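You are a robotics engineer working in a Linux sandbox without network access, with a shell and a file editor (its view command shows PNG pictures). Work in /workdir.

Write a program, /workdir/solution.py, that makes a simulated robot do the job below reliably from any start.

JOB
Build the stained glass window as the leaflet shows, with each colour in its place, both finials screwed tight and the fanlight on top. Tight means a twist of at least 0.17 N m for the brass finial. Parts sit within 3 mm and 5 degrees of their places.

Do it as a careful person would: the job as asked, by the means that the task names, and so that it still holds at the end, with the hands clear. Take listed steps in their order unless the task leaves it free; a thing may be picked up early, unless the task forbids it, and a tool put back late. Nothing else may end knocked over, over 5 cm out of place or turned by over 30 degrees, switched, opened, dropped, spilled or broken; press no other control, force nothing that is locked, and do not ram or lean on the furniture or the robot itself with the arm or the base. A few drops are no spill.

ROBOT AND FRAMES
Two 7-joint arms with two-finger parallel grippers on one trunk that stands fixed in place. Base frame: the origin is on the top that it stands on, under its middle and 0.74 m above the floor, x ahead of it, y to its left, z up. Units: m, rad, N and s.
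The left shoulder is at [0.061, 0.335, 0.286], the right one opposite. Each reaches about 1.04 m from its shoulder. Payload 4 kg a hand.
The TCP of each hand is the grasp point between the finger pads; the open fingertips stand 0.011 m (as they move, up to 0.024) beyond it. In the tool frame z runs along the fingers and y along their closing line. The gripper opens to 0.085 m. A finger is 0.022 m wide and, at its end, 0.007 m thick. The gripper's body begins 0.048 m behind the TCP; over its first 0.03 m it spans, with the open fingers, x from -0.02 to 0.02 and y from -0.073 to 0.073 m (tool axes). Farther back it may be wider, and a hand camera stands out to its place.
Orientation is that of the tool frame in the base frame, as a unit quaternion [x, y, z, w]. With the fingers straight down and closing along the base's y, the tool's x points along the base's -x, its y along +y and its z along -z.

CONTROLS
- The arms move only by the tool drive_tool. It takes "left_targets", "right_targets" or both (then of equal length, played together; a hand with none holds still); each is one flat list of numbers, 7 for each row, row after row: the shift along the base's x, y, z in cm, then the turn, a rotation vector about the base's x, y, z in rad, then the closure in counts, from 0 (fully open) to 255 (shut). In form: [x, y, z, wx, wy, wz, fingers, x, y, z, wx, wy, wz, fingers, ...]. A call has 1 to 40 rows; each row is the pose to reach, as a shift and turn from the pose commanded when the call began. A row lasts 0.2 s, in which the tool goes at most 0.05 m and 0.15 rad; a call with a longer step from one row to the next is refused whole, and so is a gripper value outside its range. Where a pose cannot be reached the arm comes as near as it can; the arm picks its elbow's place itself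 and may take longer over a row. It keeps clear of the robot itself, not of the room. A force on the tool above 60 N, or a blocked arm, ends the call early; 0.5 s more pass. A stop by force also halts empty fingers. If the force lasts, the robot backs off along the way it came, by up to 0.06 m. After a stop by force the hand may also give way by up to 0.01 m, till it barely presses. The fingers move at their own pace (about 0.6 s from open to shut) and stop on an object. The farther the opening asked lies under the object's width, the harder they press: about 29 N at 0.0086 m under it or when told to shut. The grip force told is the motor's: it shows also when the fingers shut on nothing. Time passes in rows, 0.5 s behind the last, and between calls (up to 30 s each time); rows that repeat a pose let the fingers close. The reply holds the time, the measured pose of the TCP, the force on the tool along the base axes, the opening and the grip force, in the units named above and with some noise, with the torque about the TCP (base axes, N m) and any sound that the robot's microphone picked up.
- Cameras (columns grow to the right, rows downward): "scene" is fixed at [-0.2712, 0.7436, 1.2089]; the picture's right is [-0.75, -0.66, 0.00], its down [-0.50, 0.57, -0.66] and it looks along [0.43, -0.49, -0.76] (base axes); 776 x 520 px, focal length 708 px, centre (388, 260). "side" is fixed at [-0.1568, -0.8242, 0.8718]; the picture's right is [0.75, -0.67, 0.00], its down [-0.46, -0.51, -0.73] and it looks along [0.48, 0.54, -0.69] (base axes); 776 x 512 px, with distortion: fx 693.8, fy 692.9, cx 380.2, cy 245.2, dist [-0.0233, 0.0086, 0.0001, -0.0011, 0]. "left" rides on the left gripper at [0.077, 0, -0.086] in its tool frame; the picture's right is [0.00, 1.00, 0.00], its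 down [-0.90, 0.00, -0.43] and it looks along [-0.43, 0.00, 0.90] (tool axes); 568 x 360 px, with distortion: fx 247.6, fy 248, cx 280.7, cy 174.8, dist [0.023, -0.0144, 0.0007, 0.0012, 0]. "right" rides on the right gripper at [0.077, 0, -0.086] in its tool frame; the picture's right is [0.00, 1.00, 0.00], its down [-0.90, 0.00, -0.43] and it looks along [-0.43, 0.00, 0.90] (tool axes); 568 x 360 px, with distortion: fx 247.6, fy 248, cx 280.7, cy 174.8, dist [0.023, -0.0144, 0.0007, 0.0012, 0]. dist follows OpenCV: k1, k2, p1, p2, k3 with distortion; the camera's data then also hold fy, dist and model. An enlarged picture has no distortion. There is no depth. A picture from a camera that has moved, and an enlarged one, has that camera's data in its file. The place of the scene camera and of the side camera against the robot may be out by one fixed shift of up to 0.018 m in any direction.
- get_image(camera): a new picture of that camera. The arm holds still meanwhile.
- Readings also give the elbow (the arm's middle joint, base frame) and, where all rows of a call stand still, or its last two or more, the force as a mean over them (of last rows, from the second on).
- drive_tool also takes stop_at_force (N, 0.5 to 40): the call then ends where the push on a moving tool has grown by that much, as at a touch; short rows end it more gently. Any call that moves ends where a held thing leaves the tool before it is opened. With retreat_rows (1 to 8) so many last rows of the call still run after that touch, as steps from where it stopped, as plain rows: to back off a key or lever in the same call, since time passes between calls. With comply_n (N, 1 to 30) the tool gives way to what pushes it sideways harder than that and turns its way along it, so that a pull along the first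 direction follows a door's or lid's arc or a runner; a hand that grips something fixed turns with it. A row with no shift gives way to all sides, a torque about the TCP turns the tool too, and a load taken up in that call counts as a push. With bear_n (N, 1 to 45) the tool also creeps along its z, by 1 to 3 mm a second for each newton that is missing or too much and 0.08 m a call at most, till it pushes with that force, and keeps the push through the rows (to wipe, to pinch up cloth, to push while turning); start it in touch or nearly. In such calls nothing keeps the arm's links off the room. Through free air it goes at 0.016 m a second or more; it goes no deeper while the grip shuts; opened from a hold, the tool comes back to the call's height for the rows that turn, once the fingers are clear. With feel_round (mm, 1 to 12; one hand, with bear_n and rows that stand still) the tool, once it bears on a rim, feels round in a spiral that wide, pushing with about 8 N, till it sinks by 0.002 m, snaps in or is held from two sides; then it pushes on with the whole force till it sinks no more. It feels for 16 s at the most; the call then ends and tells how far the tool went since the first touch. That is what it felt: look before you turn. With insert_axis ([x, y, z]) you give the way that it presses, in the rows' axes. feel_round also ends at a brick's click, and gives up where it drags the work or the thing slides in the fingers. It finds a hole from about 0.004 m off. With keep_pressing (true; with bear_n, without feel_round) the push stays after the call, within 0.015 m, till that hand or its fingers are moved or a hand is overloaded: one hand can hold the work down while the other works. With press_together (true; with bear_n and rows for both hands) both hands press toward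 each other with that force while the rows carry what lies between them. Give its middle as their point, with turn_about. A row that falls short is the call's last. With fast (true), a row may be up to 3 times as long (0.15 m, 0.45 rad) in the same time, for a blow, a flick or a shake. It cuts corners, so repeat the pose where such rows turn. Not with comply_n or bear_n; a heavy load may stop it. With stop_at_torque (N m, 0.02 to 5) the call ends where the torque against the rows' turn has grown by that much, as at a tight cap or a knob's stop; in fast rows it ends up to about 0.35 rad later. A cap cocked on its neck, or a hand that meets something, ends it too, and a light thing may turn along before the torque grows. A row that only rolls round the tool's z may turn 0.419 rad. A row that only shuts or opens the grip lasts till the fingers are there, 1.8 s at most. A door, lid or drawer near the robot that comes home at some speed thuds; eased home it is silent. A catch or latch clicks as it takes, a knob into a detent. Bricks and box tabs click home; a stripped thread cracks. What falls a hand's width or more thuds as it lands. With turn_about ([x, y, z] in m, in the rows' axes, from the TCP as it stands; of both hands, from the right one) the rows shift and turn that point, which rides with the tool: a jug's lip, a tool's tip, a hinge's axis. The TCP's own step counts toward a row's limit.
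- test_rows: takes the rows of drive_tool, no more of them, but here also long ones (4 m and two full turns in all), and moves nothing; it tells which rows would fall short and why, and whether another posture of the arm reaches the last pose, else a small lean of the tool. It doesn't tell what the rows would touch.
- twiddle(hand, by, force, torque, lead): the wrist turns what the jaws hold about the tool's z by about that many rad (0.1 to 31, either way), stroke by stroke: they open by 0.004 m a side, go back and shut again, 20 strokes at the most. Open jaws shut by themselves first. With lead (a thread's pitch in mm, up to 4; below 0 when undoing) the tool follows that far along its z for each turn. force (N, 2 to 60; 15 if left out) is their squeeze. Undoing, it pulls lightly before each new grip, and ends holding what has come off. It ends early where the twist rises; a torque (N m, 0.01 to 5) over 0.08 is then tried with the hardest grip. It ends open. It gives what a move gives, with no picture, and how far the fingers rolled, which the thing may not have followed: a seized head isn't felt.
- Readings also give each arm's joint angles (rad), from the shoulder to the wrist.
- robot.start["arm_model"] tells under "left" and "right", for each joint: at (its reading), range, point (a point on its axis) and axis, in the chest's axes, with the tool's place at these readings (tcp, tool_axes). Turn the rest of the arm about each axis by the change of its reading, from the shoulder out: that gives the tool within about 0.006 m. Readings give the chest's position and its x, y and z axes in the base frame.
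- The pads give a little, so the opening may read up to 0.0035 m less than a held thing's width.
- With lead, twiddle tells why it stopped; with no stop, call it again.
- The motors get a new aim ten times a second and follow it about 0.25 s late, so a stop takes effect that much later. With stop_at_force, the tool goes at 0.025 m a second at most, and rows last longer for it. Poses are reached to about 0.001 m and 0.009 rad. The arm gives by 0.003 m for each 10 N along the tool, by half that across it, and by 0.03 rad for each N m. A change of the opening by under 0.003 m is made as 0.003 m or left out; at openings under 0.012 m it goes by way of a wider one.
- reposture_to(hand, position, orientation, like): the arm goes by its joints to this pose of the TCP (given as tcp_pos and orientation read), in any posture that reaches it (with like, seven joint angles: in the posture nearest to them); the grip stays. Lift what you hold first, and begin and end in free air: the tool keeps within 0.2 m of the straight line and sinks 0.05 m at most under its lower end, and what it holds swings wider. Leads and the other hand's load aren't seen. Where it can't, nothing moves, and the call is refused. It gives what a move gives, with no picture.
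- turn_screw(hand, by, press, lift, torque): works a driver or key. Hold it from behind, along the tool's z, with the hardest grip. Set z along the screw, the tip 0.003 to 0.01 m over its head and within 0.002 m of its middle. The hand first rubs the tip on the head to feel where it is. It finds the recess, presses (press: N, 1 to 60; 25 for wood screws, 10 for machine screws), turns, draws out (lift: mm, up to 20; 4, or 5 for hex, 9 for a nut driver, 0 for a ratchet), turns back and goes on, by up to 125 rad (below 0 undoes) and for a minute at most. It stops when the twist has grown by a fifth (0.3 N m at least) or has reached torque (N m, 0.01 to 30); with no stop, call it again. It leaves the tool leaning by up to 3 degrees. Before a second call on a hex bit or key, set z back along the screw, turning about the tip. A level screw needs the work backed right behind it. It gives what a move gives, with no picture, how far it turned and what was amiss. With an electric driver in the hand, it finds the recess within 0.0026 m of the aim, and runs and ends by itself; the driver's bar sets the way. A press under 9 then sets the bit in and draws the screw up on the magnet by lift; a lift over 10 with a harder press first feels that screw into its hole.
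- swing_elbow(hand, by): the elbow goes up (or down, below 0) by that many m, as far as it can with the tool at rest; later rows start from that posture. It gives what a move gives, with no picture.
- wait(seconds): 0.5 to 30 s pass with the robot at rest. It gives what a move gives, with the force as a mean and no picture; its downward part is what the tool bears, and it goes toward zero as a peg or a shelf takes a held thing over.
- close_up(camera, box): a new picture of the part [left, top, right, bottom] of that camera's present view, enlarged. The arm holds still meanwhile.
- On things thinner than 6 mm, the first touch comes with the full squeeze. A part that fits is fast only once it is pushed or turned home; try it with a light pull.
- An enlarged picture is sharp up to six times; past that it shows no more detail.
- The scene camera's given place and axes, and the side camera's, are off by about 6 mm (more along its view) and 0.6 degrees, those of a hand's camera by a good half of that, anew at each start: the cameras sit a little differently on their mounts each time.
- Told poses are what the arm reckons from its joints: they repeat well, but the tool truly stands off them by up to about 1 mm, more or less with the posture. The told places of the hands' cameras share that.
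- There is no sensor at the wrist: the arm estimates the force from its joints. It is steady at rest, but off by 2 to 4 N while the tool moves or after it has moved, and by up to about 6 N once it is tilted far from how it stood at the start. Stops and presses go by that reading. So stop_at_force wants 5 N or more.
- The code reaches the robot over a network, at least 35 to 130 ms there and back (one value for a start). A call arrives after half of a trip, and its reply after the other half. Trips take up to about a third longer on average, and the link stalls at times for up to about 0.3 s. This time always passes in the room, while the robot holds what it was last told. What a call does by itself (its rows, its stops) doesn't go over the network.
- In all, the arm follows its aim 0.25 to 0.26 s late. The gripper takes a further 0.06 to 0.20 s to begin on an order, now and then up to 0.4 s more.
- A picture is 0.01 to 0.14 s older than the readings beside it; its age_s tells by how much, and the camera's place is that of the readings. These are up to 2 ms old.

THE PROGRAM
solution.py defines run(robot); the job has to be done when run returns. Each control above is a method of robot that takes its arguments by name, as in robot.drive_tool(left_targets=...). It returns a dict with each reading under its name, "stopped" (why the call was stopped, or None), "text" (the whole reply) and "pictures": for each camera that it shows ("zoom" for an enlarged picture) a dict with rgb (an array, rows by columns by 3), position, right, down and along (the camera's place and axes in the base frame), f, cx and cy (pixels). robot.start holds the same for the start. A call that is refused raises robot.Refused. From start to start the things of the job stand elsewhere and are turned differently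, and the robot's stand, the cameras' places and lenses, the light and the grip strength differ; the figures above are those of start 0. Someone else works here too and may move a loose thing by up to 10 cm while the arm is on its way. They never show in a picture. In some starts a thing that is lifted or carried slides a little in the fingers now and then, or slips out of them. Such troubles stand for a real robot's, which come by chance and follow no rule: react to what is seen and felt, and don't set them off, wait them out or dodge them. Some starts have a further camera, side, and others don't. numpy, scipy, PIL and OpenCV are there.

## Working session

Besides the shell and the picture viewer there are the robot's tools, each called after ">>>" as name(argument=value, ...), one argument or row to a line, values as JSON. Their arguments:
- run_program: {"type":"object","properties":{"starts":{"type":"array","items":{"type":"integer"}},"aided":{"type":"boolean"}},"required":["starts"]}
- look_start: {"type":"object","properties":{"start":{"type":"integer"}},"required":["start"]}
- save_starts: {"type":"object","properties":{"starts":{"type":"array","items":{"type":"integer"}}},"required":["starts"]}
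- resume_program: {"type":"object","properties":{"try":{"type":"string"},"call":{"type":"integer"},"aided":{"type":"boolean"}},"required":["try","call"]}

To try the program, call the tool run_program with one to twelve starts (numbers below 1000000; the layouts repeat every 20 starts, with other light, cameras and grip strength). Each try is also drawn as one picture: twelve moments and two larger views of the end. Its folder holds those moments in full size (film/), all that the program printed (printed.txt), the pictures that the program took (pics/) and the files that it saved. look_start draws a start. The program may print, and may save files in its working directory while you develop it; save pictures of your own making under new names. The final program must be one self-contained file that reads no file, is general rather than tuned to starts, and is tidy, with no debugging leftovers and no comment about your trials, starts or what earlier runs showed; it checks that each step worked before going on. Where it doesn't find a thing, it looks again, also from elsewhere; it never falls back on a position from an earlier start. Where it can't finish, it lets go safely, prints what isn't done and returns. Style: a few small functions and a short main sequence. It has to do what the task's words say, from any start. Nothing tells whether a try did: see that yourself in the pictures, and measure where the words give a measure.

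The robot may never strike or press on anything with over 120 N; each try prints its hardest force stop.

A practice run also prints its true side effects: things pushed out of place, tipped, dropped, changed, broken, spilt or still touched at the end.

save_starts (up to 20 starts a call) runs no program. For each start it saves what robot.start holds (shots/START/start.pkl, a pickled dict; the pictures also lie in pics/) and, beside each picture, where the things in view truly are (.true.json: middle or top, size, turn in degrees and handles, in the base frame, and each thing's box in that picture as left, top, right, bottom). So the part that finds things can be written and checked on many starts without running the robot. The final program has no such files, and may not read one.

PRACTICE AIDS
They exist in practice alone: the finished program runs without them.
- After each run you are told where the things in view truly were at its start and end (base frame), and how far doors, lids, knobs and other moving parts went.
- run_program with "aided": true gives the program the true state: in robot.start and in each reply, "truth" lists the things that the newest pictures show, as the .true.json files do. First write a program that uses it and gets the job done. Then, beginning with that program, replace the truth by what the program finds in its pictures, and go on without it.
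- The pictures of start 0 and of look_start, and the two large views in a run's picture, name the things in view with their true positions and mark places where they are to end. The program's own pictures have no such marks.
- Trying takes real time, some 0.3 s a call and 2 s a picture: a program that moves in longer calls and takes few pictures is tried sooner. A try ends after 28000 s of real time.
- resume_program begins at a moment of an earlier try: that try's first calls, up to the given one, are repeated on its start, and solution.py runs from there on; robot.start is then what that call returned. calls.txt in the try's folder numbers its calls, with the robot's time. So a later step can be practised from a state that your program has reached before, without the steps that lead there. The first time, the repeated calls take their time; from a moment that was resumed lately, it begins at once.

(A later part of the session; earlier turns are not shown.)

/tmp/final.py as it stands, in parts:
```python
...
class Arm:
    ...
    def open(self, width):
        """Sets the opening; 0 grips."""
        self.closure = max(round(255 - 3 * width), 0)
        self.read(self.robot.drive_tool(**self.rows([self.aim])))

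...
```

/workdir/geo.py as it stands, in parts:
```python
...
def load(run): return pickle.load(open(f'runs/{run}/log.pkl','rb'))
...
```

>>> run_program(
  starts=[114,115,116,117,118,119],
)

```text
start 114: the program ran to its end; ended at 1811 s after 1184 calls; force stops 0; side effects: none; picture: runs/042_start114/film.png
truly, at the start (base frame, m): orosi window frame middle [0.38, 0.02, 0.103], turned -90.0 degrees; grooved bar middle [0.39, 0.37, 0.102], turned -90.0 degrees; grooved bar middle [0.39, 0.31, 0.102], turned -90.0 degrees; grooved bar middle [0.39, 0.25, 0.102], turned -90.0 degrees; red pane middle [0.405, -0.42, 0.033], turned -90.0 degrees; blue pane middle [0.405, -0.5, 0.033], turned -90.0 degrees; blue pane middle [0.48, -0.5, 0.033], turned -90.0 degrees; red pane middle [0.48, -0.34, 0.033], turned -90.0 degrees; yellow pane middle [0.33, -0.34, 0.033], turned -90.0 degrees; green pane middle [0.255, -0.42, 0.033], turned -90.0 degrees; green pane middle [0.33, -0.42, 0.033], turned -90.0 degrees; yellow pane middle [0.48, -0.42, 0.033], turned -90.0 degrees; blue pane middle [0.405, -0.34, 0.033], turned -90.0 degrees; red pane middle [0.255, -0.34, 0.033], turned -90.0 degrees; red pane middle [0.33, -0.5, 0.033], turned -90.0 degrees; blue pane middle [0.254, -0.5, 0.033], turned -90.0 degrees
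truly, at the end (base frame, m): orosi window frame middle [0.38, 0.02, 0.103], turned -90.0 degrees; grooved bar middle [0.38, 0.02, 0.099], turned -90.0 degrees; grooved bar middle [0.38, 0.081, 0.099], turned -90.0 degrees; grooved bar middle [0.38, -0.041, 0.099], turned -90.0 degrees; red pane middle [0.381, -0.01, 0.155], turned -90.0 degrees; blue pane middle [0.381, 0.112, 0.155], turned -90.0 degrees; blue pane middle [0.38, -0.01, 0.055], turned -90.0 degrees; red pane middle [0.38, 0.112, 0.055], turned -90.0 degrees; yellow pane middle [0.38, -0.072, 0.105], turned -90.0 degrees; green pane middle [0.38, 0.05, 0.105], turned -89.0 degrees; green pane middle [0.38, -0.01, 0.105], turned -90.0 degrees; yellow pane middle [0.381, 0.112, 0.105], turned -90.0 degrees; blue pane middle [0.381, -0.072, 0.155], turned -90.0 degrees; red pane middle [0.381, 0.05, 0.155], turned -90.0 degrees; red pane middle [0.38, -0.071, 0.055], turned -90.0 degrees; blue pane middle [0.38, 0.05, 0.055], turned -90.0 degrees
the finial slipped out of the fingers
The window is built.

start 115: the program ran to its end; ended at 1478 s after 944 calls; force stops 0; side effects: none; picture: runs/042_start115/film.png
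truly, at the start (base frame, m): orosi window frame middle [0.38, 0.02, 0.103], turned -90.0 degrees; grooved bar middle [0.39, 0.37, 0.102], turned -90.0 degrees; grooved bar middle [0.39, 0.31, 0.102], turned -90.0 degrees; grooved bar middle [0.39, 0.25, 0.102], turned -90.0 degrees; red pane middle [0.405, -0.42, 0.033], turned -90.0 degrees; blue pane middle [0.405, -0.5, 0.033], turned -90.0 degrees; blue pane middle [0.48, -0.5, 0.033], turned -90.0 degrees; red pane middle [0.48, -0.34, 0.033], turned -90.0 degrees; yellow pane middle [0.33, -0.34, 0.033], turned -90.0 degrees; green pane middle [0.255, -0.42, 0.033], turned -90.0 degrees; green pane middle [0.33, -0.42, 0.033], turned -90.0 degrees; yellow pane middle [0.48, -0.42, 0.033], turned -90.0 degrees; blue pane middle [0.405, -0.34, 0.033], turned -90.0 degrees; red pane middle [0.255, -0.34, 0.033], turned -90.0 degrees; red pane middle [0.33, -0.5, 0.033], turned -90.0 degrees; blue pane middle [0.255, -0.5, 0.033], turned -90.0 degrees
truly, at the end (base frame, m): orosi window frame middle [0.38, 0.02, 0.103], turned -90.0 degrees; grooved bar middle [0.38, 0.081, 0.099], turned -90.0 degrees; grooved bar middle [0.38, 0.02, 0.099], turned -90.0 degrees; grooved bar middle [0.38, -0.041, 0.099], turned -90.0 degrees; red pane middle [0.381, -0.011, 0.155], turned -90.0 degrees; blue pane middle [0.381, -0.072, 0.155], turned -90.0 degrees; blue pane middle [0.379, 0.05, 0.055], turned -90.0 degrees; red pane middle [0.38, 0.111, 0.055], turned -90.0 degrees; yellow pane middle [0.38, 0.111, 0.105], turned -90.0 degrees; green pane middle [0.38, 0.05, 0.105], turned -90.0 degrees; green pane middle [0.38, -0.011, 0.105], turned -90.0 degrees; yellow pane middle [0.38, -0.072, 0.105], turned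 -90.0 degrees; blue pane middle [0.379, 0.111, 0.155], turned -90.0 degrees; red pane middle [0.379, 0.05, 0.155], turned -90.0 degrees; red pane middle [0.381, -0.072, 0.055], turned -90.0 degrees; blue pane middle [0.38, -0.011, 0.055], turned -89.0 degrees
The window is built.

start 116: the program ran to its end; ended at 1433 s after 916 calls; force stops 0; side effects: none; picture: runs/042_start116/film.png
truly, at the start (base frame, m): orosi window frame middle [0.38, 0.02, 0.103], turned -90.0 degrees; grooved bar middle [0.39, 0.37, 0.102], turned -90.0 degrees; grooved bar middle [0.39, 0.31, 0.102], turned -90.0 degrees; grooved bar middle [0.39, 0.25, 0.102], turned -90.0 degrees; red pane middle [0.405, -0.417, 0.033], turned -89.0 degrees; blue pane middle [0.407, -0.497, 0.033], turned -89.0 degrees; blue pane middle [0.482, -0.496, 0.033], turned -89.0 degrees; red pane middle [0.478, -0.336, 0.033], turned -89.0 degrees; yellow pane middle [0.328, -0.339, 0.033], turned -89.0 degrees; green pane middle [0.255, -0.421, 0.033], turned -89.0 degrees; green pane middle [0.33, -0.419, 0.033], turned -89.0 degrees; yellow pane middle [0.48, -0.416, 0.033], turned -89.0 degrees; blue pane middle [0.403, -0.337, 0.033], turned -89.0 degrees; red pane middle [0.253, -0.341, 0.033], turned -89.0 degrees; red pane middle [0.332, -0.499, 0.033], turned -89.0 degrees; blue pane middle [0.257, -0.501, 0.033], turned -89.0 degrees
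truly, at the end (base frame, m): orosi window frame middle [0.38, 0.02, 0.103], turned -90.0 degrees; grooved bar middle [0.38, 0.02, 0.099], turned -90.0 degrees; grooved bar middle [0.38, 0.081, 0.099], turned -90.0 degrees; grooved bar middle [0.38, -0.041, 0.099], turned -90.0 degrees; red pane middle [0.38, -0.01, 0.155], turned -90.0 degrees; blue pane middle [0.38, 0.111, 0.155], turned -90.0 degrees; blue pane middle [0.38, -0.01, 0.055], turned -90.0 degrees; red pane middle [0.38, -0.072, 0.055], turned -90.0 degrees; yellow pane middle [0.38, -0.071, 0.105], turned -90.0 degrees; green pane middle [0.379, 0.05, 0.105], turned -90.0 degrees; green pane middle [0.381, -0.01, 0.105], turned -90.0 degrees; yellow pane middle [0.38, 0.112, 0.105], turned -90.0 degrees; blue pane middle [0.38, -0.071, 0.155], turned -90.0 degrees; red pane middle [0.38, 0.05, 0.155], turned -90.0 degrees; red pane middle [0.381, 0.112, 0.055], turned -90.0 degrees; blue pane middle [0.38, 0.05, 0.055], turned -90.0 degrees
The window is built.

start 117: the program ran to its end; ended at 1492 s after 933 calls; force stops 0; side effects: none; picture: runs/042_start117/film.png
truly, at the start (base frame, m): orosi window frame middle [0.38, 0.02, 0.103], turned -90.0 degrees; grooved bar middle [0.39, 0.37, 0.102], turned -90.0 degrees; grooved bar middle [0.39, 0.31, 0.102], turned -90.0 degrees; grooved bar middle [0.39, 0.25, 0.102], turned -90.0 degrees; red pane middle [0.405, -0.42, 0.033], turned -90.0 degrees; blue pane middle [0.405, -0.5, 0.033], turned -90.0 degrees; blue pane middle [0.48, -0.5, 0.033], turned -90.0 degrees; red pane middle [0.48, -0.34, 0.033], turned -90.0 degrees; yellow pane middle [0.33, -0.34, 0.033], turned -90.0 degrees; green pane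 middle [0.255, -0.42, 0.033], turned -90.0 degrees; green pane middle [0.33, -0.42, 0.033], turned -90.0 degrees; yellow pane middle [0.48, -0.42, 0.033], turned -90.0 degrees; blue pane middle [0.405, -0.34, 0.033], turned -90.0 degrees; red pane middle [0.255, -0.34, 0.033], turned -90.0 degrees; red pane middle [0.33, -0.5, 0.033], turned -90.0 degrees; blue pane middle [0.254, -0.5, 0.033], turned -90.0 degrees
truly, at the end (base frame, m): orosi window frame middle [0.38, 0.02, 0.103], turned -90.0 degrees; grooved bar middle [0.38, -0.041, 0.099], turned -90.0 degrees; grooved bar middle [0.38, 0.081, 0.099], turned -90.0 degrees; grooved bar middle [0.38, 0.02, 0.099], turned -90.0 degrees; red pane middle [0.379, -0.011, 0.155], turned -90.0 degrees; blue pane middle [0.379, -0.071, 0.155], turned -90.0 degrees; blue pane middle [0.38, 0.051, 0.055], turned -90.0 degrees; red pane middle [0.38, 0.112, 0.055], turned -90.0 degrees; yellow pane middle [0.379, 0.111, 0.105], turned -90.0 degrees; green pane middle [0.38, 0.05, 0.105], turned -90.0 degrees; green pane middle [0.38, -0.01, 0.105], turned -90.0 degrees; yellow pane middle [0.379, -0.071, 0.105], turned -90.0 degrees; blue pane middle [0.379, 0.112, 0.155], turned -90.0 degrees; red pane middle [0.379, 0.05, 0.155], turned -90.0 degrees; red pane middle [0.38, -0.071, 0.055], turned -90.0 degrees; blue pane middle [0.38, -0.011, 0.055], turned -90.0 degrees
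The window is built.

start 118: the program ran to its end; ended at 1752 s after 1173 calls; force stops 0; side effects: none; picture: runs/042_start118/film.png
truly, at the start (base frame, m): orosi window frame middle [0.394, 0.025, 0.103], turned -87.0 degrees; grooved bar middle [0.39, 0.37, 0.102], turned -90.0 degrees; grooved bar middle [0.39, 0.31, 0.102], turned -90.0 degrees; grooved bar middle [0.39, 0.25, 0.102], turned -90.0 degrees; red pane middle [0.405, -0.42, 0.033], turned -90.0 degrees; blue pane middle [0.405, -0.5, 0.033], turned -90.0 degrees; blue pane middle [0.48, -0.5, 0.033], turned -90.0 degrees; red pane middle [0.48, -0.34, 0.033], turned -90.0 degrees; yellow pane middle [0.33, -0.34, 0.033], turned -90.0 degrees; green pane middle [0.255, -0.42, 0.033], turned -90.0 degrees; green pane middle [0.33, -0.42, 0.033], turned -90.0 degrees; yellow pane middle [0.48, -0.42, 0.033], turned -90.0 degrees; blue pane middle [0.405, -0.34, 0.033], turned -90.0 degrees; red pane middle [0.255, -0.34, 0.033], turned -90.0 degrees; red pane middle [0.33, -0.5, 0.033], turned -90.0 degrees; blue pane middle [0.254, -0.5, 0.033], turned -90.0 degrees
truly, at the end (base frame, m): orosi window frame middle [0.394, 0.026, 0.103], turned -87.0 degrees; grooved bar middle [0.391, 0.087, 0.099], turned -88.0 degrees; grooved bar middle [0.394, 0.026, 0.099], turned -87.0 degrees; grooved bar middle [0.396, -0.035, 0.099], turned -87.0 degrees; red pane middle [0.396, -0.004, 0.155], turned -87.0 degrees; blue pane middle [0.392, 0.056, 0.055], turned -87.0 degrees; blue pane middle [0.397, -0.065, 0.155], turned -88.0 degrees; red pane middle [0.389, 0.117, 0.055], turned -87.0 degrees; yellow pane middle [0.398, -0.066, 0.105], turned -87.0 degrees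; green pane middle [0.393, 0.056, 0.105], turned -87.0 degrees; green pane middle [0.395, -0.005, 0.105], turned -87.0 degrees; yellow pane middle [0.39, 0.117, 0.105], turned -87.0 degrees; blue pane middle [0.389, 0.117, 0.155], turned -88.0 degrees; red pane middle [0.392, 0.056, 0.155], turned -88.0 degrees; red pane middle [0.398, -0.065, 0.055], turned -87.0 degrees; blue pane middle [0.395, -0.005, 0.055], turned -87.0 degrees
the green pane slipped out of the fingers
the finial slipped out of the fingers
The window is built.

start 119: the program ran to its end; ended at 1872 s after 1240 calls; force stops 0; side effects: none; picture: runs/042_start119/film.png
truly, at the start (base frame, m): orosi window frame middle [0.38, 0.02, 0.103], turned -90.0 degrees; grooved bar middle [0.39, 0.37, 0.102], turned -90.0 degrees; grooved bar middle [0.39, 0.31, 0.102], turned -90.0 degrees; grooved bar middle [0.39, 0.25, 0.102], turned -90.0 degrees; red pane middle [0.418, -0.422, 0.033], turned -90.0 degrees; blue pane middle [0.418, -0.502, 0.033], turned -90.0 degrees; blue pane middle [0.493, -0.502, 0.033], turned -90.0 degrees; red pane middle [0.493, -0.342, 0.033], turned -90.0 degrees; yellow pane middle [0.343, -0.342, 0.033], turned -90.0 degrees; green pane middle [0.267, -0.422, 0.033], turned -90.0 degrees; green pane middle [0.343, -0.422, 0.033], turned -90.0 degrees; yellow pane middle [0.493, -0.422, 0.033], turned -90.0 degrees; blue pane middle [0.418, -0.342, 0.033], turned -90.0 degrees; red pane middle [0.267, -0.342, 0.033], turned -90.0 degrees; red pane middle [0.343, -0.502, 0.033], turned -90.0 degrees; blue pane middle [0.267, -0.502, 0.033], turned -90.0 degrees
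truly, at the end (base frame, m): orosi window frame middle [0.38, 0.02, 0.103], turned -90.0 degrees; grooved bar middle [0.38, 0.02, 0.099], turned -90.0 degrees; grooved bar middle [0.38, 0.081, 0.099], turned -90.0 degrees; grooved bar middle [0.38, -0.041, 0.099], turned -90.0 degrees; red pane middle [0.381, -0.011, 0.155], turned -90.0 degrees; blue pane middle [0.381, -0.072, 0.155], turned -90.0 degrees; blue pane middle [0.38, -0.011, 0.055], turned -90.0 degrees; red pane middle [0.38, 0.112, 0.055], turned -90.0 degrees; yellow pane middle [0.38, -0.072, 0.105], turned -90.0 degrees; green pane middle [0.38, 0.05, 0.105], turned -90.0 degrees; green pane middle [0.38, -0.011, 0.105], turned -90.0 degrees; yellow pane middle [0.38, 0.111, 0.105], turned -90.0 degrees; blue pane middle [0.38, 0.111, 0.155], turned -91.0 degrees; red pane middle [0.381, 0.05, 0.155], turned -90.0 degrees; red pane middle [0.38, -0.072, 0.055], turned -90.0 degrees; blue pane middle [0.38, 0.05, 0.055], turned -90.0 degrees
the blue pane is not where it was
the green pane is not where it was
the blue pane is not where it was
The window is built.
```

```bash
cd /workdir && ls runs/042_start114/film | tr '\n' ' '; echo; ls runs/042_start114/pics | tail -4; grep -n twiddle runs/042_start114/calls.txt | cut -c1-260; cat > tmp/ends.py <<'EOF'
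import sys,glob,cv2,numpy as np
ims=[]
for d in sorted(glob.glob(f'/workdir/runs/{sys.argv[1]}_*')):
    p=sorted(glob.glob(d+'/pics/*.png'),key=lambda f:int(f.split('/')[-1].split('_')[0]))[-1]
    a=cv2.imread(p); a=(255*(a/255.)**.75).astype(np.uint8); cv2.putText(a,d[-8:],(5,18),0,.6,(0,255,255),2); ims.append(a)
M=np.vstack([np.hstack(ims[i:i+3]) for i in range(0,len(ims),3)]); cv2.imwrite('/workdir/tmp/a.png',M)
EOF
./py tmp/ends.py 042
```

```text
00_0s.png 01_54s.png 02_95s.png 03_184s.png 04_285s.png 05_393s.png 06_604s.png 07_789s.png 08_974s.png 09_1230s.png 10_1438s.png 11_1811s.png 
995_right.json
995_right.png
999_right.json
999_right.png
876:876 1159.1 s twiddle
877:877 1230.3 s twiddle
878:878 1278.5 s twiddle
879:879 1285.0 s twiddle
1129:1129 1621.3 s twiddle
1130:1130 1692.8 s twiddle
1131:1131 1731.6 s twiddle
1132:1132 1745.2 s twiddle
```

View /workdir/tmp/a.png

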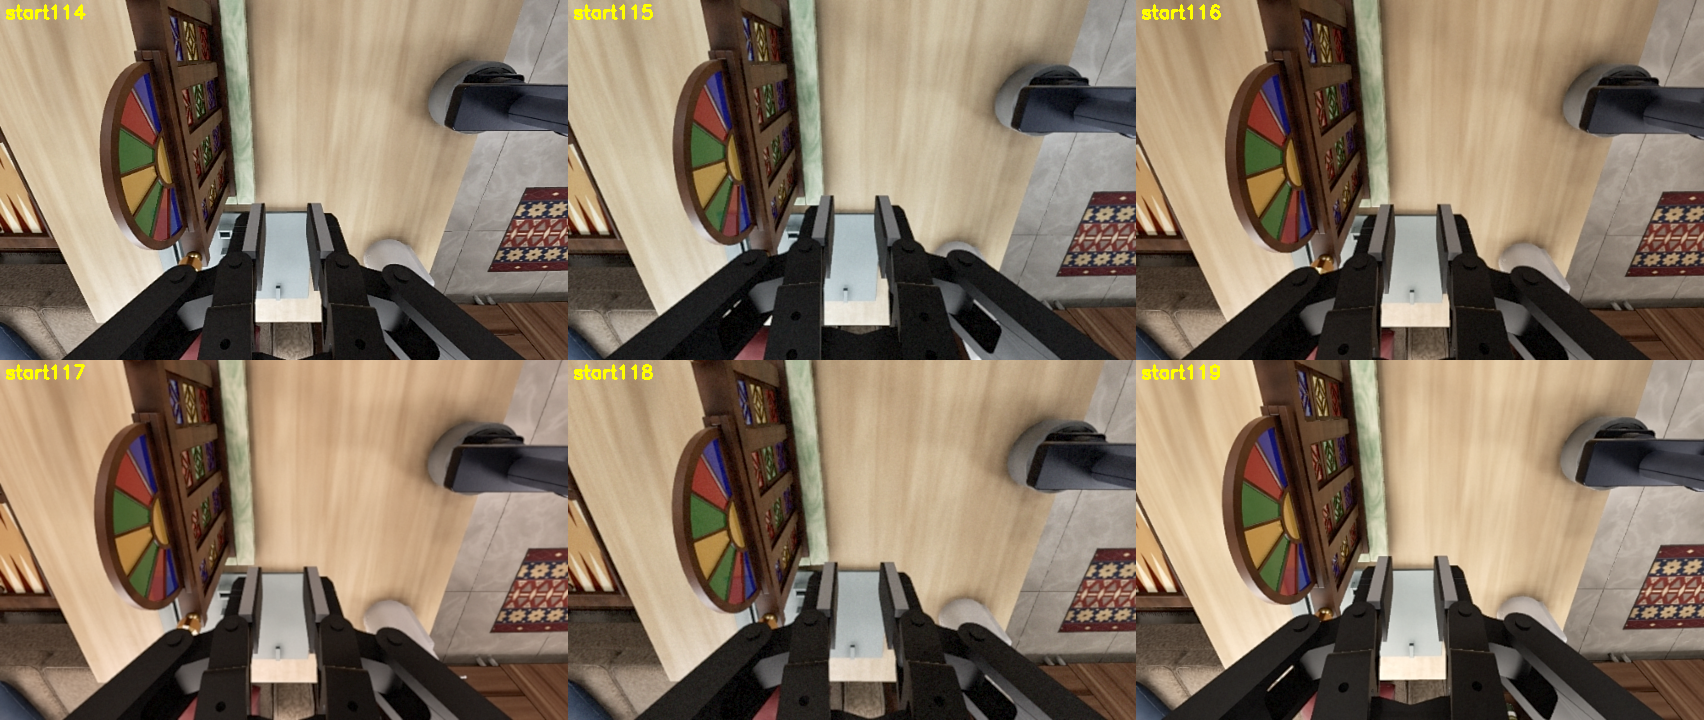

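View /workdir/runs/042_start119/film.png

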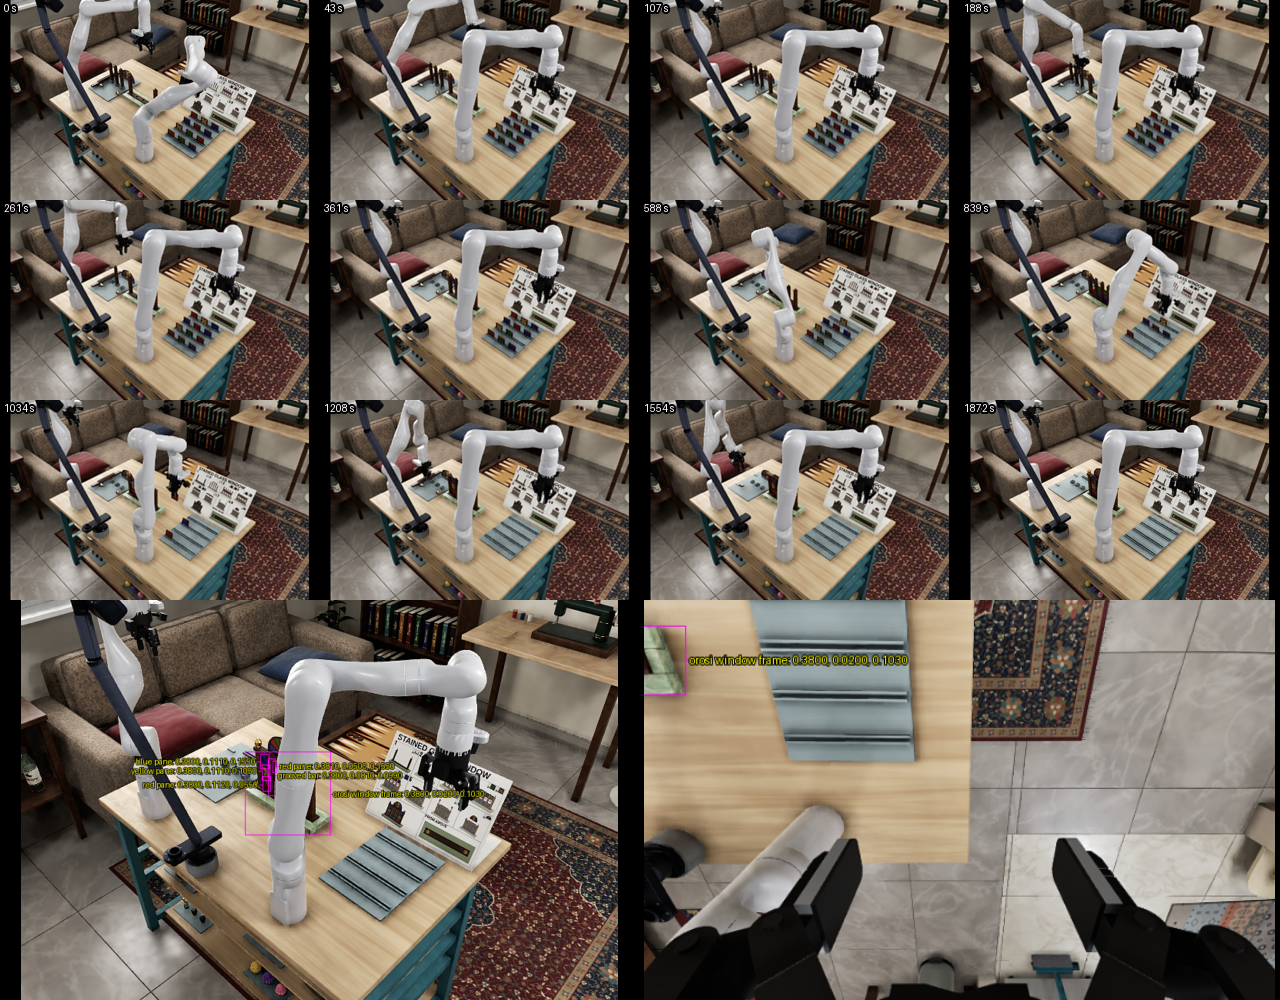

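```bash
cd /workdir && cat > tmp/t91.py <<'EOF'
import sys,glob,json,cv2,numpy as np
d=glob.glob(f'/workdir/runs/{sys.argv[1]}')[0]
P=sorted(glob.glob(d+'/pics/*.png'),key=lambda f:int(f.split('/')[-1].split('_')[0]))
J=[json.load(open(p[:-3]+'json')) for p in P]
z=[j['position'][2] for j in J]
hi=[0.445<h<0.46 for h in z]
starts=[i for i in range(35,len(P)-4) if all(hi[i:i+5]) and not hi[i-1]]
print([(P[i].split('/')[-1]) for i in starts])
ims=[]
for i in starts:
    for k in (3,2,1):
        a=cv2.imread(P[i-k]); a=(255*(a/255.)**.75).astype(np.uint8); cv2.putText(a,P[i-k].split('/')[-1],(5,18),0,.6,(0,255,255),2); ims.append(a)
cv2.imwrite('/workdir/tmp/a.png',np.vstack([np.hstack(ims[i:i+3]) for i in range(0,len(ims),3)]))
EOF
./py tmp/t91.py 042_start119; cat runs/042_start119/pics/$(ls runs/042_start119/pics | grep json | sed -n 60p)
```

```text
[]
{"position": [0.3016, 0.0696, 0.3496], "right": [-1.0, 0.0005, 0.0074], "down": [0.0036, 0.9039, 0.4277], "along": [-0.0065, 0.4277, -0.9039], "f": 247.6, "cx": 280.7, "cy": 174.8, "fy": 248.0, "dist": [0.023, -0.0144, 0.0007, 0.0012, 0], "model": "radial", "age_s": 0.028}Traceback (most recent call last):
  File "/workdir/tmp/t91.py", line 13, in <module>
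    cv2.imwrite('/workdir/tmp/a.png',np.vstack([np.hstack(ims[i:i+3]) for i in range(0,len(ims),3)]))
                                     ~~~~~~~~~^^^^^^^^^^^^^^^^^^^^^^^^^^^^^^^^^^^^^^^^^^^^^^^^^^^^^^
    return _nx.concatenate(arrs, 0, dtype=dtype, casting=casting)
           ~~~~~~~~~~~~~~~^^^^^^^^^^^^^^^^^^^^^^^^^^^^^^^^^^^^^^^
ValueError: need at least one array to concatenate
```

View /workdir/tmp/a.png

```text
The path /workdir/tmp/a.png does not exist. Please provide a valid path.
```

```bash
cd /workdir && sed -i 's/hi=\[0.445<h<0.46 for h in z\]/hi=[0.485<h<0.50 for h in z]/' tmp/t91.py && ./py tmp/t91.py 042_start119
```

```text
['309_left.png', '565_left.png', '756_left.png']
```

View /workdir/tmp/a.png

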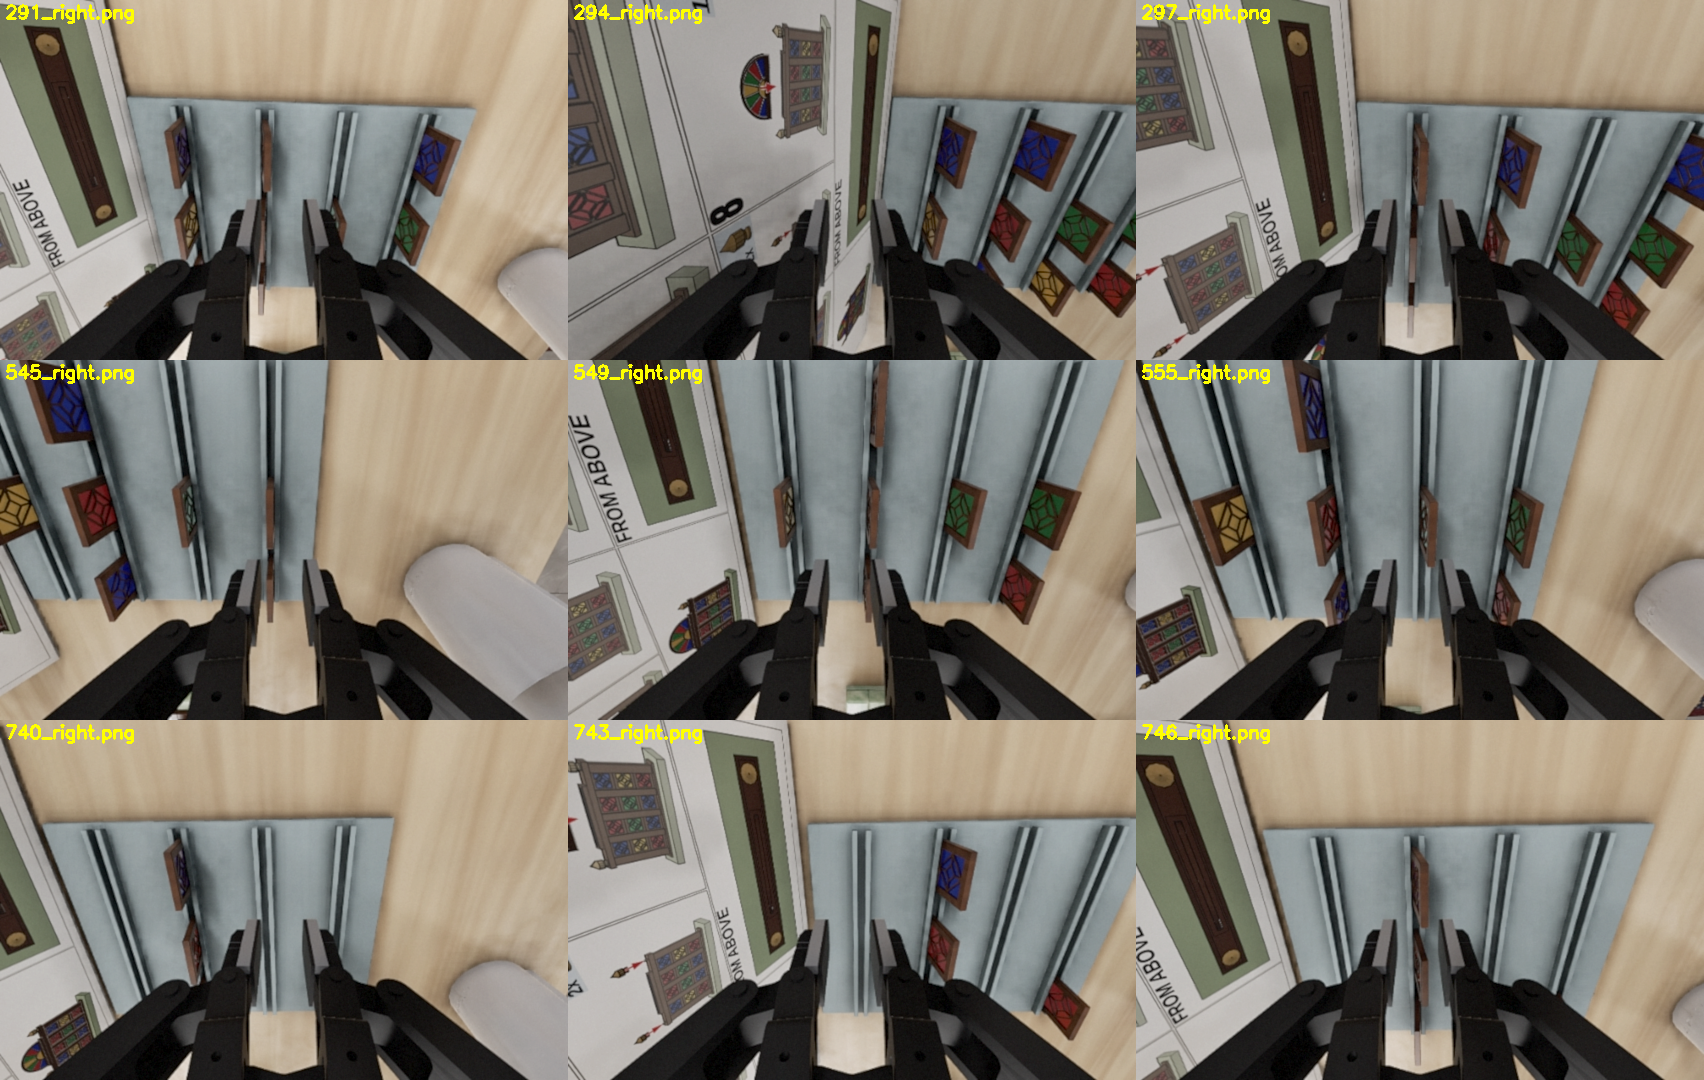

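>>> run_program(
  starts=[120,121,122,125,127,133],
)

```text
start 120: the program ran to its end; ended at 1566 s after 972 calls; force stops 0; side effects: none; picture: runs/043_start120/film.png
truly, at the start (base frame, m): orosi window frame middle [0.391, 0.028, 0.103], turned -90.0 degrees; grooved bar middle [0.39, 0.37, 0.102], turned -90.0 degrees; grooved bar middle [0.39, 0.31, 0.102], turned -90.0 degrees; grooved bar middle [0.39, 0.25, 0.102], turned -90.0 degrees; red pane middle [0.405, -0.42, 0.033], turned -90.0 degrees; blue pane middle [0.405, -0.5, 0.033], turned -90.0 degrees; blue pane middle [0.48, -0.5, 0.033], turned -90.0 degrees; red pane middle [0.48, -0.34, 0.033], turned -90.0 degrees; yellow pane middle [0.33, -0.34, 0.033], turned -90.0 degrees; green pane middle [0.255, -0.42, 0.033], turned -90.0 degrees; green pane middle [0.33, -0.42, 0.033], turned -90.0 degrees; yellow pane middle [0.48, -0.42, 0.033], turned -90.0 degrees; blue pane middle [0.405, -0.34, 0.033], turned -90.0 degrees; red pane middle [0.255, -0.34, 0.033], turned -90.0 degrees; red pane middle [0.33, -0.5, 0.033], turned -90.0 degrees; blue pane middle [0.254, -0.5, 0.033], turned -90.0 degrees
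truly, at the end (base frame, m): orosi window frame middle [0.391, 0.028, 0.103], turned -90.0 degrees; grooved bar middle [0.391, 0.028, 0.099], turned -90.0 degrees; grooved bar middle [0.391, 0.089, 0.099], turned -90.0 degrees; grooved bar middle [0.391, -0.033, 0.099], turned -90.0 degrees; red pane middle [0.391, -0.064, 0.055], turned -90.0 degrees; blue pane middle [0.391, 0.058, 0.055], turned -91.0 degrees; blue pane middle [0.391, -0.064, 0.155], turned -90.0 degrees; red pane middle [0.391, -0.003, 0.155], turned -90.0 degrees; yellow pane middle [0.391, -0.064, 0.105], turned -90.0 degrees; green pane middle [0.39, 0.058, 0.105], turned -90.0 degrees; green pane middle [0.391, -0.002, 0.105], turned -90.0 degrees; yellow pane middle [0.391, 0.119, 0.105], turned -90.0 degrees; blue pane middle [0.391, 0.119, 0.155], turned -90.0 degrees; red pane middle [0.391, 0.058, 0.155], turned -90.0 degrees; red pane middle [0.39, 0.12, 0.055], turned -90.0 degrees; blue pane middle [0.391, -0.002, 0.055], turned -90.0 degrees
The window is built.

start 121: the program ran to its end; ended at 1613 s after 1046 calls; force stops 0; side effects: none; picture: runs/043_start121/film.png
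truly, at the start (base frame, m): orosi window frame middle [0.38, -0.03, 0.103], turned -90.0 degrees; grooved bar middle [0.39, 0.32, 0.102], turned -90.0 degrees; grooved bar middle [0.39, 0.26, 0.102], turned -90.0 degrees; grooved bar middle [0.39, 0.2, 0.102], turned -90.0 degrees; red pane middle [0.405, -0.47, 0.033], turned -90.0 degrees; blue pane middle [0.405, -0.55, 0.033], turned -90.0 degrees; blue pane middle [0.48, -0.55, 0.033], turned -90.0 degrees; red pane middle [0.48, -0.39, 0.033], turned -90.0 degrees; yellow pane middle [0.33, -0.39, 0.033], turned -90.0 degrees; green pane middle [0.254, -0.47, 0.033], turned -90.0 degrees; green pane middle [0.33, -0.47, 0.033], turned -90.0 degrees; yellow pane middle [0.48, -0.47, 0.033], turned -90.0 degrees; blue pane middle [0.405, -0.39, 0.033], turned -90.0 degrees; red pane middle [0.255, -0.39, 0.033], turned -90.0 degrees; red pane middle [0.33, -0.55, 0.033], turned -90.0 degrees; blue pane middle [0.254, -0.55, 0.033], turned -90.0 degrees
truly, at the end (base frame, m): orosi window frame middle [0.38, -0.03, 0.103], turned -90.0 degrees; grooved bar middle [0.38, -0.03, 0.099], turned -90.0 degrees; grooved bar middle [0.38, 0.031, 0.099], turned -90.0 degrees; grooved bar middle [0.38, -0.091, 0.099], turned -90.0 degrees; red pane middle [0.38, 0.061, 0.055], turned -90.0 degrees; blue pane middle [0.38, -0.122, 0.155], turned -90.0 degrees; blue pane middle [0.38, 0.001, 0.055], turned -90.0 degrees; red pane middle [0.381, -0.06, 0.155], turned -90.0 degrees; yellow pane middle [0.38, -0.121, 0.105], turned -90.0 degrees; green pane middle [0.38, -0.06, 0.105], turned -90.0 degrees; green pane middle [0.381, 0.0, 0.105], turned -90.0 degrees; yellow pane middle [0.381, 0.062, 0.105], turned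 -90.0 degrees; blue pane middle [0.381, 0.061, 0.155], turned -90.0 degrees; red pane middle [0.381, 0.0, 0.155], turned -90.0 degrees; red pane middle [0.38, -0.121, 0.055], turned -90.0 degrees; blue pane middle [0.381, -0.06, 0.055], turned -90.0 degrees
The window is built.

start 122: the program ran to its end; ended at 1784 s after 1192 calls; force stops 0; side effects: none; picture: runs/043_start122/film.png
truly, at the start (base frame, m): orosi window frame middle [0.393, 0.028, 0.103], turned -93.0 degrees; grooved bar middle [0.39, 0.37, 0.102], turned -90.0 degrees; grooved bar middle [0.39, 0.31, 0.102], turned -90.0 degrees; grooved bar middle [0.39, 0.25, 0.102], turned -90.0 degrees; red pane middle [0.405, -0.42, 0.033], turned -90.0 degrees; blue pane middle [0.405, -0.5, 0.033], turned -90.0 degrees; blue pane middle [0.48, -0.5, 0.033], turned -90.0 degrees; red pane middle [0.48, -0.34, 0.033], turned -90.0 degrees; yellow pane middle [0.33, -0.34, 0.033], turned -90.0 degrees; green pane middle [0.255, -0.42, 0.033], turned -90.0 degrees; green pane middle [0.33, -0.42, 0.033], turned -90.0 degrees; yellow pane middle [0.48, -0.42, 0.033], turned -90.0 degrees; blue pane middle [0.405, -0.34, 0.033], turned -90.0 degrees; red pane middle [0.255, -0.34, 0.033], turned -90.0 degrees; red pane middle [0.33, -0.5, 0.033], turned -90.0 degrees; blue pane middle [0.254, -0.5, 0.033], turned -90.0 degrees
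truly, at the end (base frame, m): orosi window frame middle [0.393, 0.028, 0.103], turned -93.0 degrees; grooved bar middle [0.395, 0.089, 0.099], turned 87.0 degrees; grooved bar middle [0.393, 0.028, 0.099], turned -93.0 degrees; grooved bar middle [0.39, -0.032, 0.099], turned -93.0 degrees; red pane middle [0.391, -0.002, 0.155], turned -93.0 degrees; blue pane middle [0.391, -0.002, 0.055], turned -92.0 degrees; blue pane middle [0.388, -0.063, 0.155], turned -93.0 degrees; red pane middle [0.397, 0.12, 0.055], turned -93.0 degrees; yellow pane middle [0.388, -0.063, 0.105], turned -93.0 degrees; green pane middle [0.395, 0.058, 0.105], turned -93.0 degrees; green pane middle [0.391, -0.002, 0.105], turned -93.0 degrees; yellow pane middle [0.397, 0.119, 0.105], turned -93.0 degrees; blue pane middle [0.397, 0.119, 0.155], turned -93.0 degrees; red pane middle [0.394, 0.058, 0.155], turned -93.0 degrees; red pane middle [0.388, -0.063, 0.055], turned -92.0 degrees; blue pane middle [0.393, 0.058, 0.055], turned -93.0 degrees
the bar slipped out of the fingers
The window is built.

start 125: the program ran to its end; ended at 1513 s after 962 calls; force stops 0; side effects: none; picture: runs/043_start125/film.png
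truly, at the start (base frame, m): orosi window frame middle [0.38, 0.02, 0.103], turned -90.0 degrees; grooved bar middle [0.39, 0.37, 0.102], turned -90.0 degrees; grooved bar middle [0.39, 0.31, 0.102], turned -90.0 degrees; grooved bar middle [0.39, 0.25, 0.102], turned -90.0 degrees; red pane middle [0.405, -0.42, 0.033], turned -90.0 degrees; blue pane middle [0.405, -0.5, 0.033], turned -90.0 degrees; blue pane middle [0.48, -0.5, 0.033], turned -90.0 degrees; red pane middle [0.48, -0.34, 0.033], turned -90.0 degrees; yellow pane middle [0.33, -0.34, 0.033], turned -90.0 degrees; green pane middle [0.255, -0.42, 0.033], turned -90.0 degrees; green pane middle [0.33, -0.42, 0.033], turned -90.0 degrees; yellow pane middle [0.48, -0.42, 0.033], turned -90.0 degrees; blue pane middle [0.405, -0.34, 0.033], turned -90.0 degrees; red pane middle [0.255, -0.34, 0.033], turned -90.0 degrees; red pane middle [0.33, -0.5, 0.033], turned -90.0 degrees; blue pane middle [0.254, -0.5, 0.033], turned -90.0 degrees
truly, at the end (base frame, m): orosi window frame middle [0.38, 0.02, 0.103], turned -90.0 degrees; grooved bar middle [0.38, 0.081, 0.099], turned -90.0 degrees; grooved bar middle [0.38, 0.02, 0.099], turned -90.0 degrees; grooved bar middle [0.38, -0.041, 0.099], turned -90.0 degrees; red pane middle [0.38, -0.011, 0.155], turned -90.0 degrees; blue pane middle [0.38, -0.01, 0.055], turned -90.0 degrees; blue pane middle [0.38, -0.072, 0.155], turned -91.0 degrees; red pane middle [0.38, -0.071, 0.055], turned -90.0 degrees; yellow pane middle [0.38, -0.072, 0.105], turned -90.0 degrees; green pane middle [0.38, 0.05, 0.105], turned -90.0 degrees; green pane middle [0.38, -0.011, 0.105], turned -90.0 degrees; yellow pane middle [0.38, 0.111, 0.105], turned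 -90.0 degrees; blue pane middle [0.38, 0.111, 0.155], turned -90.0 degrees; red pane middle [0.38, 0.05, 0.155], turned -90.0 degrees; red pane middle [0.38, 0.112, 0.055], turned -90.0 degrees; blue pane middle [0.38, 0.05, 0.055], turned -90.0 degrees
The window is built.

start 127: the program ran to its end; ended at 3323 s after 2534 calls; force stops 0; side effects: none; picture: runs/043_start127/film.png
truly, at the start (base frame, m): orosi window frame middle [0.28, 0.02, 0.103], turned -90.0 degrees; grooved bar middle [0.29, 0.37, 0.102], turned -90.0 degrees; grooved bar middle [0.29, 0.31, 0.102], turned -90.0 degrees; grooved bar middle [0.29, 0.25, 0.102], turned -90.0 degrees; red pane middle [0.316, -0.423, 0.033], turned -90.0 degrees; blue pane middle [0.317, -0.503, 0.033], turned -90.0 degrees; blue pane middle [0.392, -0.502, 0.033], turned -90.0 degrees; red pane middle [0.391, -0.342, 0.033], turned -90.0 degrees; yellow pane middle [0.241, -0.343, 0.033], turned -90.0 degrees; green pane middle [0.166, -0.424, 0.033], turned -90.0 degrees; green pane middle [0.241, -0.423, 0.033], turned -90.0 degrees; yellow pane middle [0.391, -0.422, 0.033], turned -90.0 degrees; blue pane middle [0.316, -0.343, 0.033], turned -90.0 degrees; red pane middle [0.165, -0.344, 0.033], turned -90.0 degrees; red pane middle [0.242, -0.503, 0.033], turned -90.0 degrees; blue pane middle [0.167, -0.504, 0.033], turned -90.0 degrees
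truly, at the end (base frame, m): orosi window frame middle [0.28, 0.02, 0.103], turned -90.0 degrees; grooved bar middle [0.28, 0.02, 0.1], turned -90.0 degrees; grooved bar middle [0.28, 0.081, 0.1], turned -90.0 degrees; grooved bar middle [0.28, -0.042, 0.1], turned -90.0 degrees; red pane middle [0.317, -0.422, 0.033], turned -90.0 degrees; blue pane middle [0.318, -0.502, 0.033], turned -90.0 degrees; blue pane middle [0.28, -0.011, 0.055], turned -90.0 degrees; red pane middle [0.281, 0.111, 0.055], turned -90.0 degrees; yellow pane middle [0.261, -0.246, 0.003], turned 45.0 degrees; green pane middle [0.28, 0.051, 0.105], turned -90.0 degrees; green pane middle [0.281, -0.012, 0.105], turned -90.0 degrees; yellow pane middle [0.28, -0.072, 0.105], turned -90.0 degrees; blue pane middle [0.28, 0.051, 0.055], turned -90.0 degrees; red pane middle [0.166, -0.344, 0.033], turned -89.0 degrees; red pane middle [0.28, -0.072, 0.055], turned -90.0 degrees; blue pane middle [0.167, -0.504, 0.033], turned -90.0 degrees
the yellow pane slipped out of the fingers
the yellow pane is not where it was
the yellow pane is not where it was
no yellow pane is found within reach
no yellow pane is found within reach
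no yellow pane is found within reach
no yellow pane is found within reach
no yellow pane is found within reach
no yellow pane is found within reach
no yellow pane is found within reach
no yellow pane is found within reach
no yellow pane is found within reach
no yellow pane is found within reach
no yellow pane is found within reach
no yellow pane is found within reach
no yellow pane is found within reach
no yellow pane is found within reach
no yellow pane is found within reach
no yellow pane is found within reach
no yellow pane is found within reach
no yellow pane is found within reach
no yellow pane is found within reach
no yellow pane is found within reach
no yellow pane is found within reach
no yellow pane is found within reach
Not done: yellow pane, blue pane, red pane, red pane, blue pane, rail, finial, finial, fanlight

start 133: the program ran to its end; ended at 1611 s after 1028 calls; force stops 0; side effects: none; picture: runs/043_start133/film.png
truly, at the start (base frame, m): orosi window frame middle [0.33, 0.02, 0.103], turned -90.0 degrees; grooved bar middle [0.34, 0.37, 0.102], turned -90.0 degrees; grooved bar middle [0.34, 0.31, 0.102], turned -90.0 degrees; grooved bar middle [0.34, 0.25, 0.102], turned -90.0 degrees; red pane middle [0.355, -0.42, 0.033], turned -90.0 degrees; blue pane middle [0.355, -0.5, 0.033], turned -90.0 degrees; blue pane middle [0.43, -0.5, 0.033], turned -90.0 degrees; red pane middle [0.43, -0.34, 0.033], turned -90.0 degrees; yellow pane middle [0.28, -0.34, 0.033], turned -90.0 degrees; green pane middle [0.205, -0.42, 0.033], turned -90.0 degrees; green pane middle [0.28, -0.42, 0.033], turned -90.0 degrees; yellow pane middle [0.43, -0.42, 0.033], turned -90.0 degrees; blue pane middle [0.355, -0.34, 0.033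], turned -90.0 degrees; red pane middle [0.205, -0.34, 0.033], turned -90.0 degrees; red pane middle [0.28, -0.5, 0.033], turned -90.0 degrees; blue pane middle [0.204, -0.5, 0.033], turned -90.0 degrees
truly, at the end (base frame, m): orosi window frame middle [0.33, 0.02, 0.103], turned -90.0 degrees; grooved bar middle [0.33, 0.02, 0.099], turned -90.0 degrees; grooved bar middle [0.33, 0.081, 0.099], turned -90.0 degrees; grooved bar middle [0.33, -0.041, 0.099], turned -90.0 degrees; red pane middle [0.329, -0.011, 0.155], turned -90.0 degrees; blue pane middle [0.33, 0.05, 0.055], turned -90.0 degrees; blue pane middle [0.329, -0.011, 0.055], turned -90.0 degrees; red pane middle [0.329, 0.112, 0.055], turned -90.0 degrees; yellow pane middle [0.33, 0.112, 0.105], turned -90.0 degrees; green pane middle [0.329, 0.05, 0.105], turned -90.0 degrees; green pane middle [0.329, -0.011, 0.105], turned -89.0 degrees; yellow pane middle [0.329, -0.072, 0.105], turned -90.0 degrees; blue pane middle [0.329, -0.072, 0.155], turned -90.0 degrees; red pane middle [0.329, 0.05, 0.155], turned -91.0 degrees; red pane middle [0.329, -0.072, 0.055], turned -90.0 degrees; blue pane middle [0.33, 0.111, 0.155], turned -90.0 degrees
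The window is built.
```

```bash
cd /workdir && cmp solution.py old/final_v12.py && echo same && ./py tmp/ends.py 043 && ls runs | tail -15 && wc -l src/*.py
```

```text
same
041_start111
041_start112
041_start113
042_start114
042_start115
042_start116
042_start117
042_start118
042_start119
043_start120
043_start121
043_start122
043_start125
043_start127
043_start133
  125 src/1_geometry.py
  185 src/2_vision.py
  240 src/3_search.py
  157 src/4_arm.py
  188 src/5_bench.py
  220 src/6_plan.py
  312 src/7_act.py
 1427 total
```

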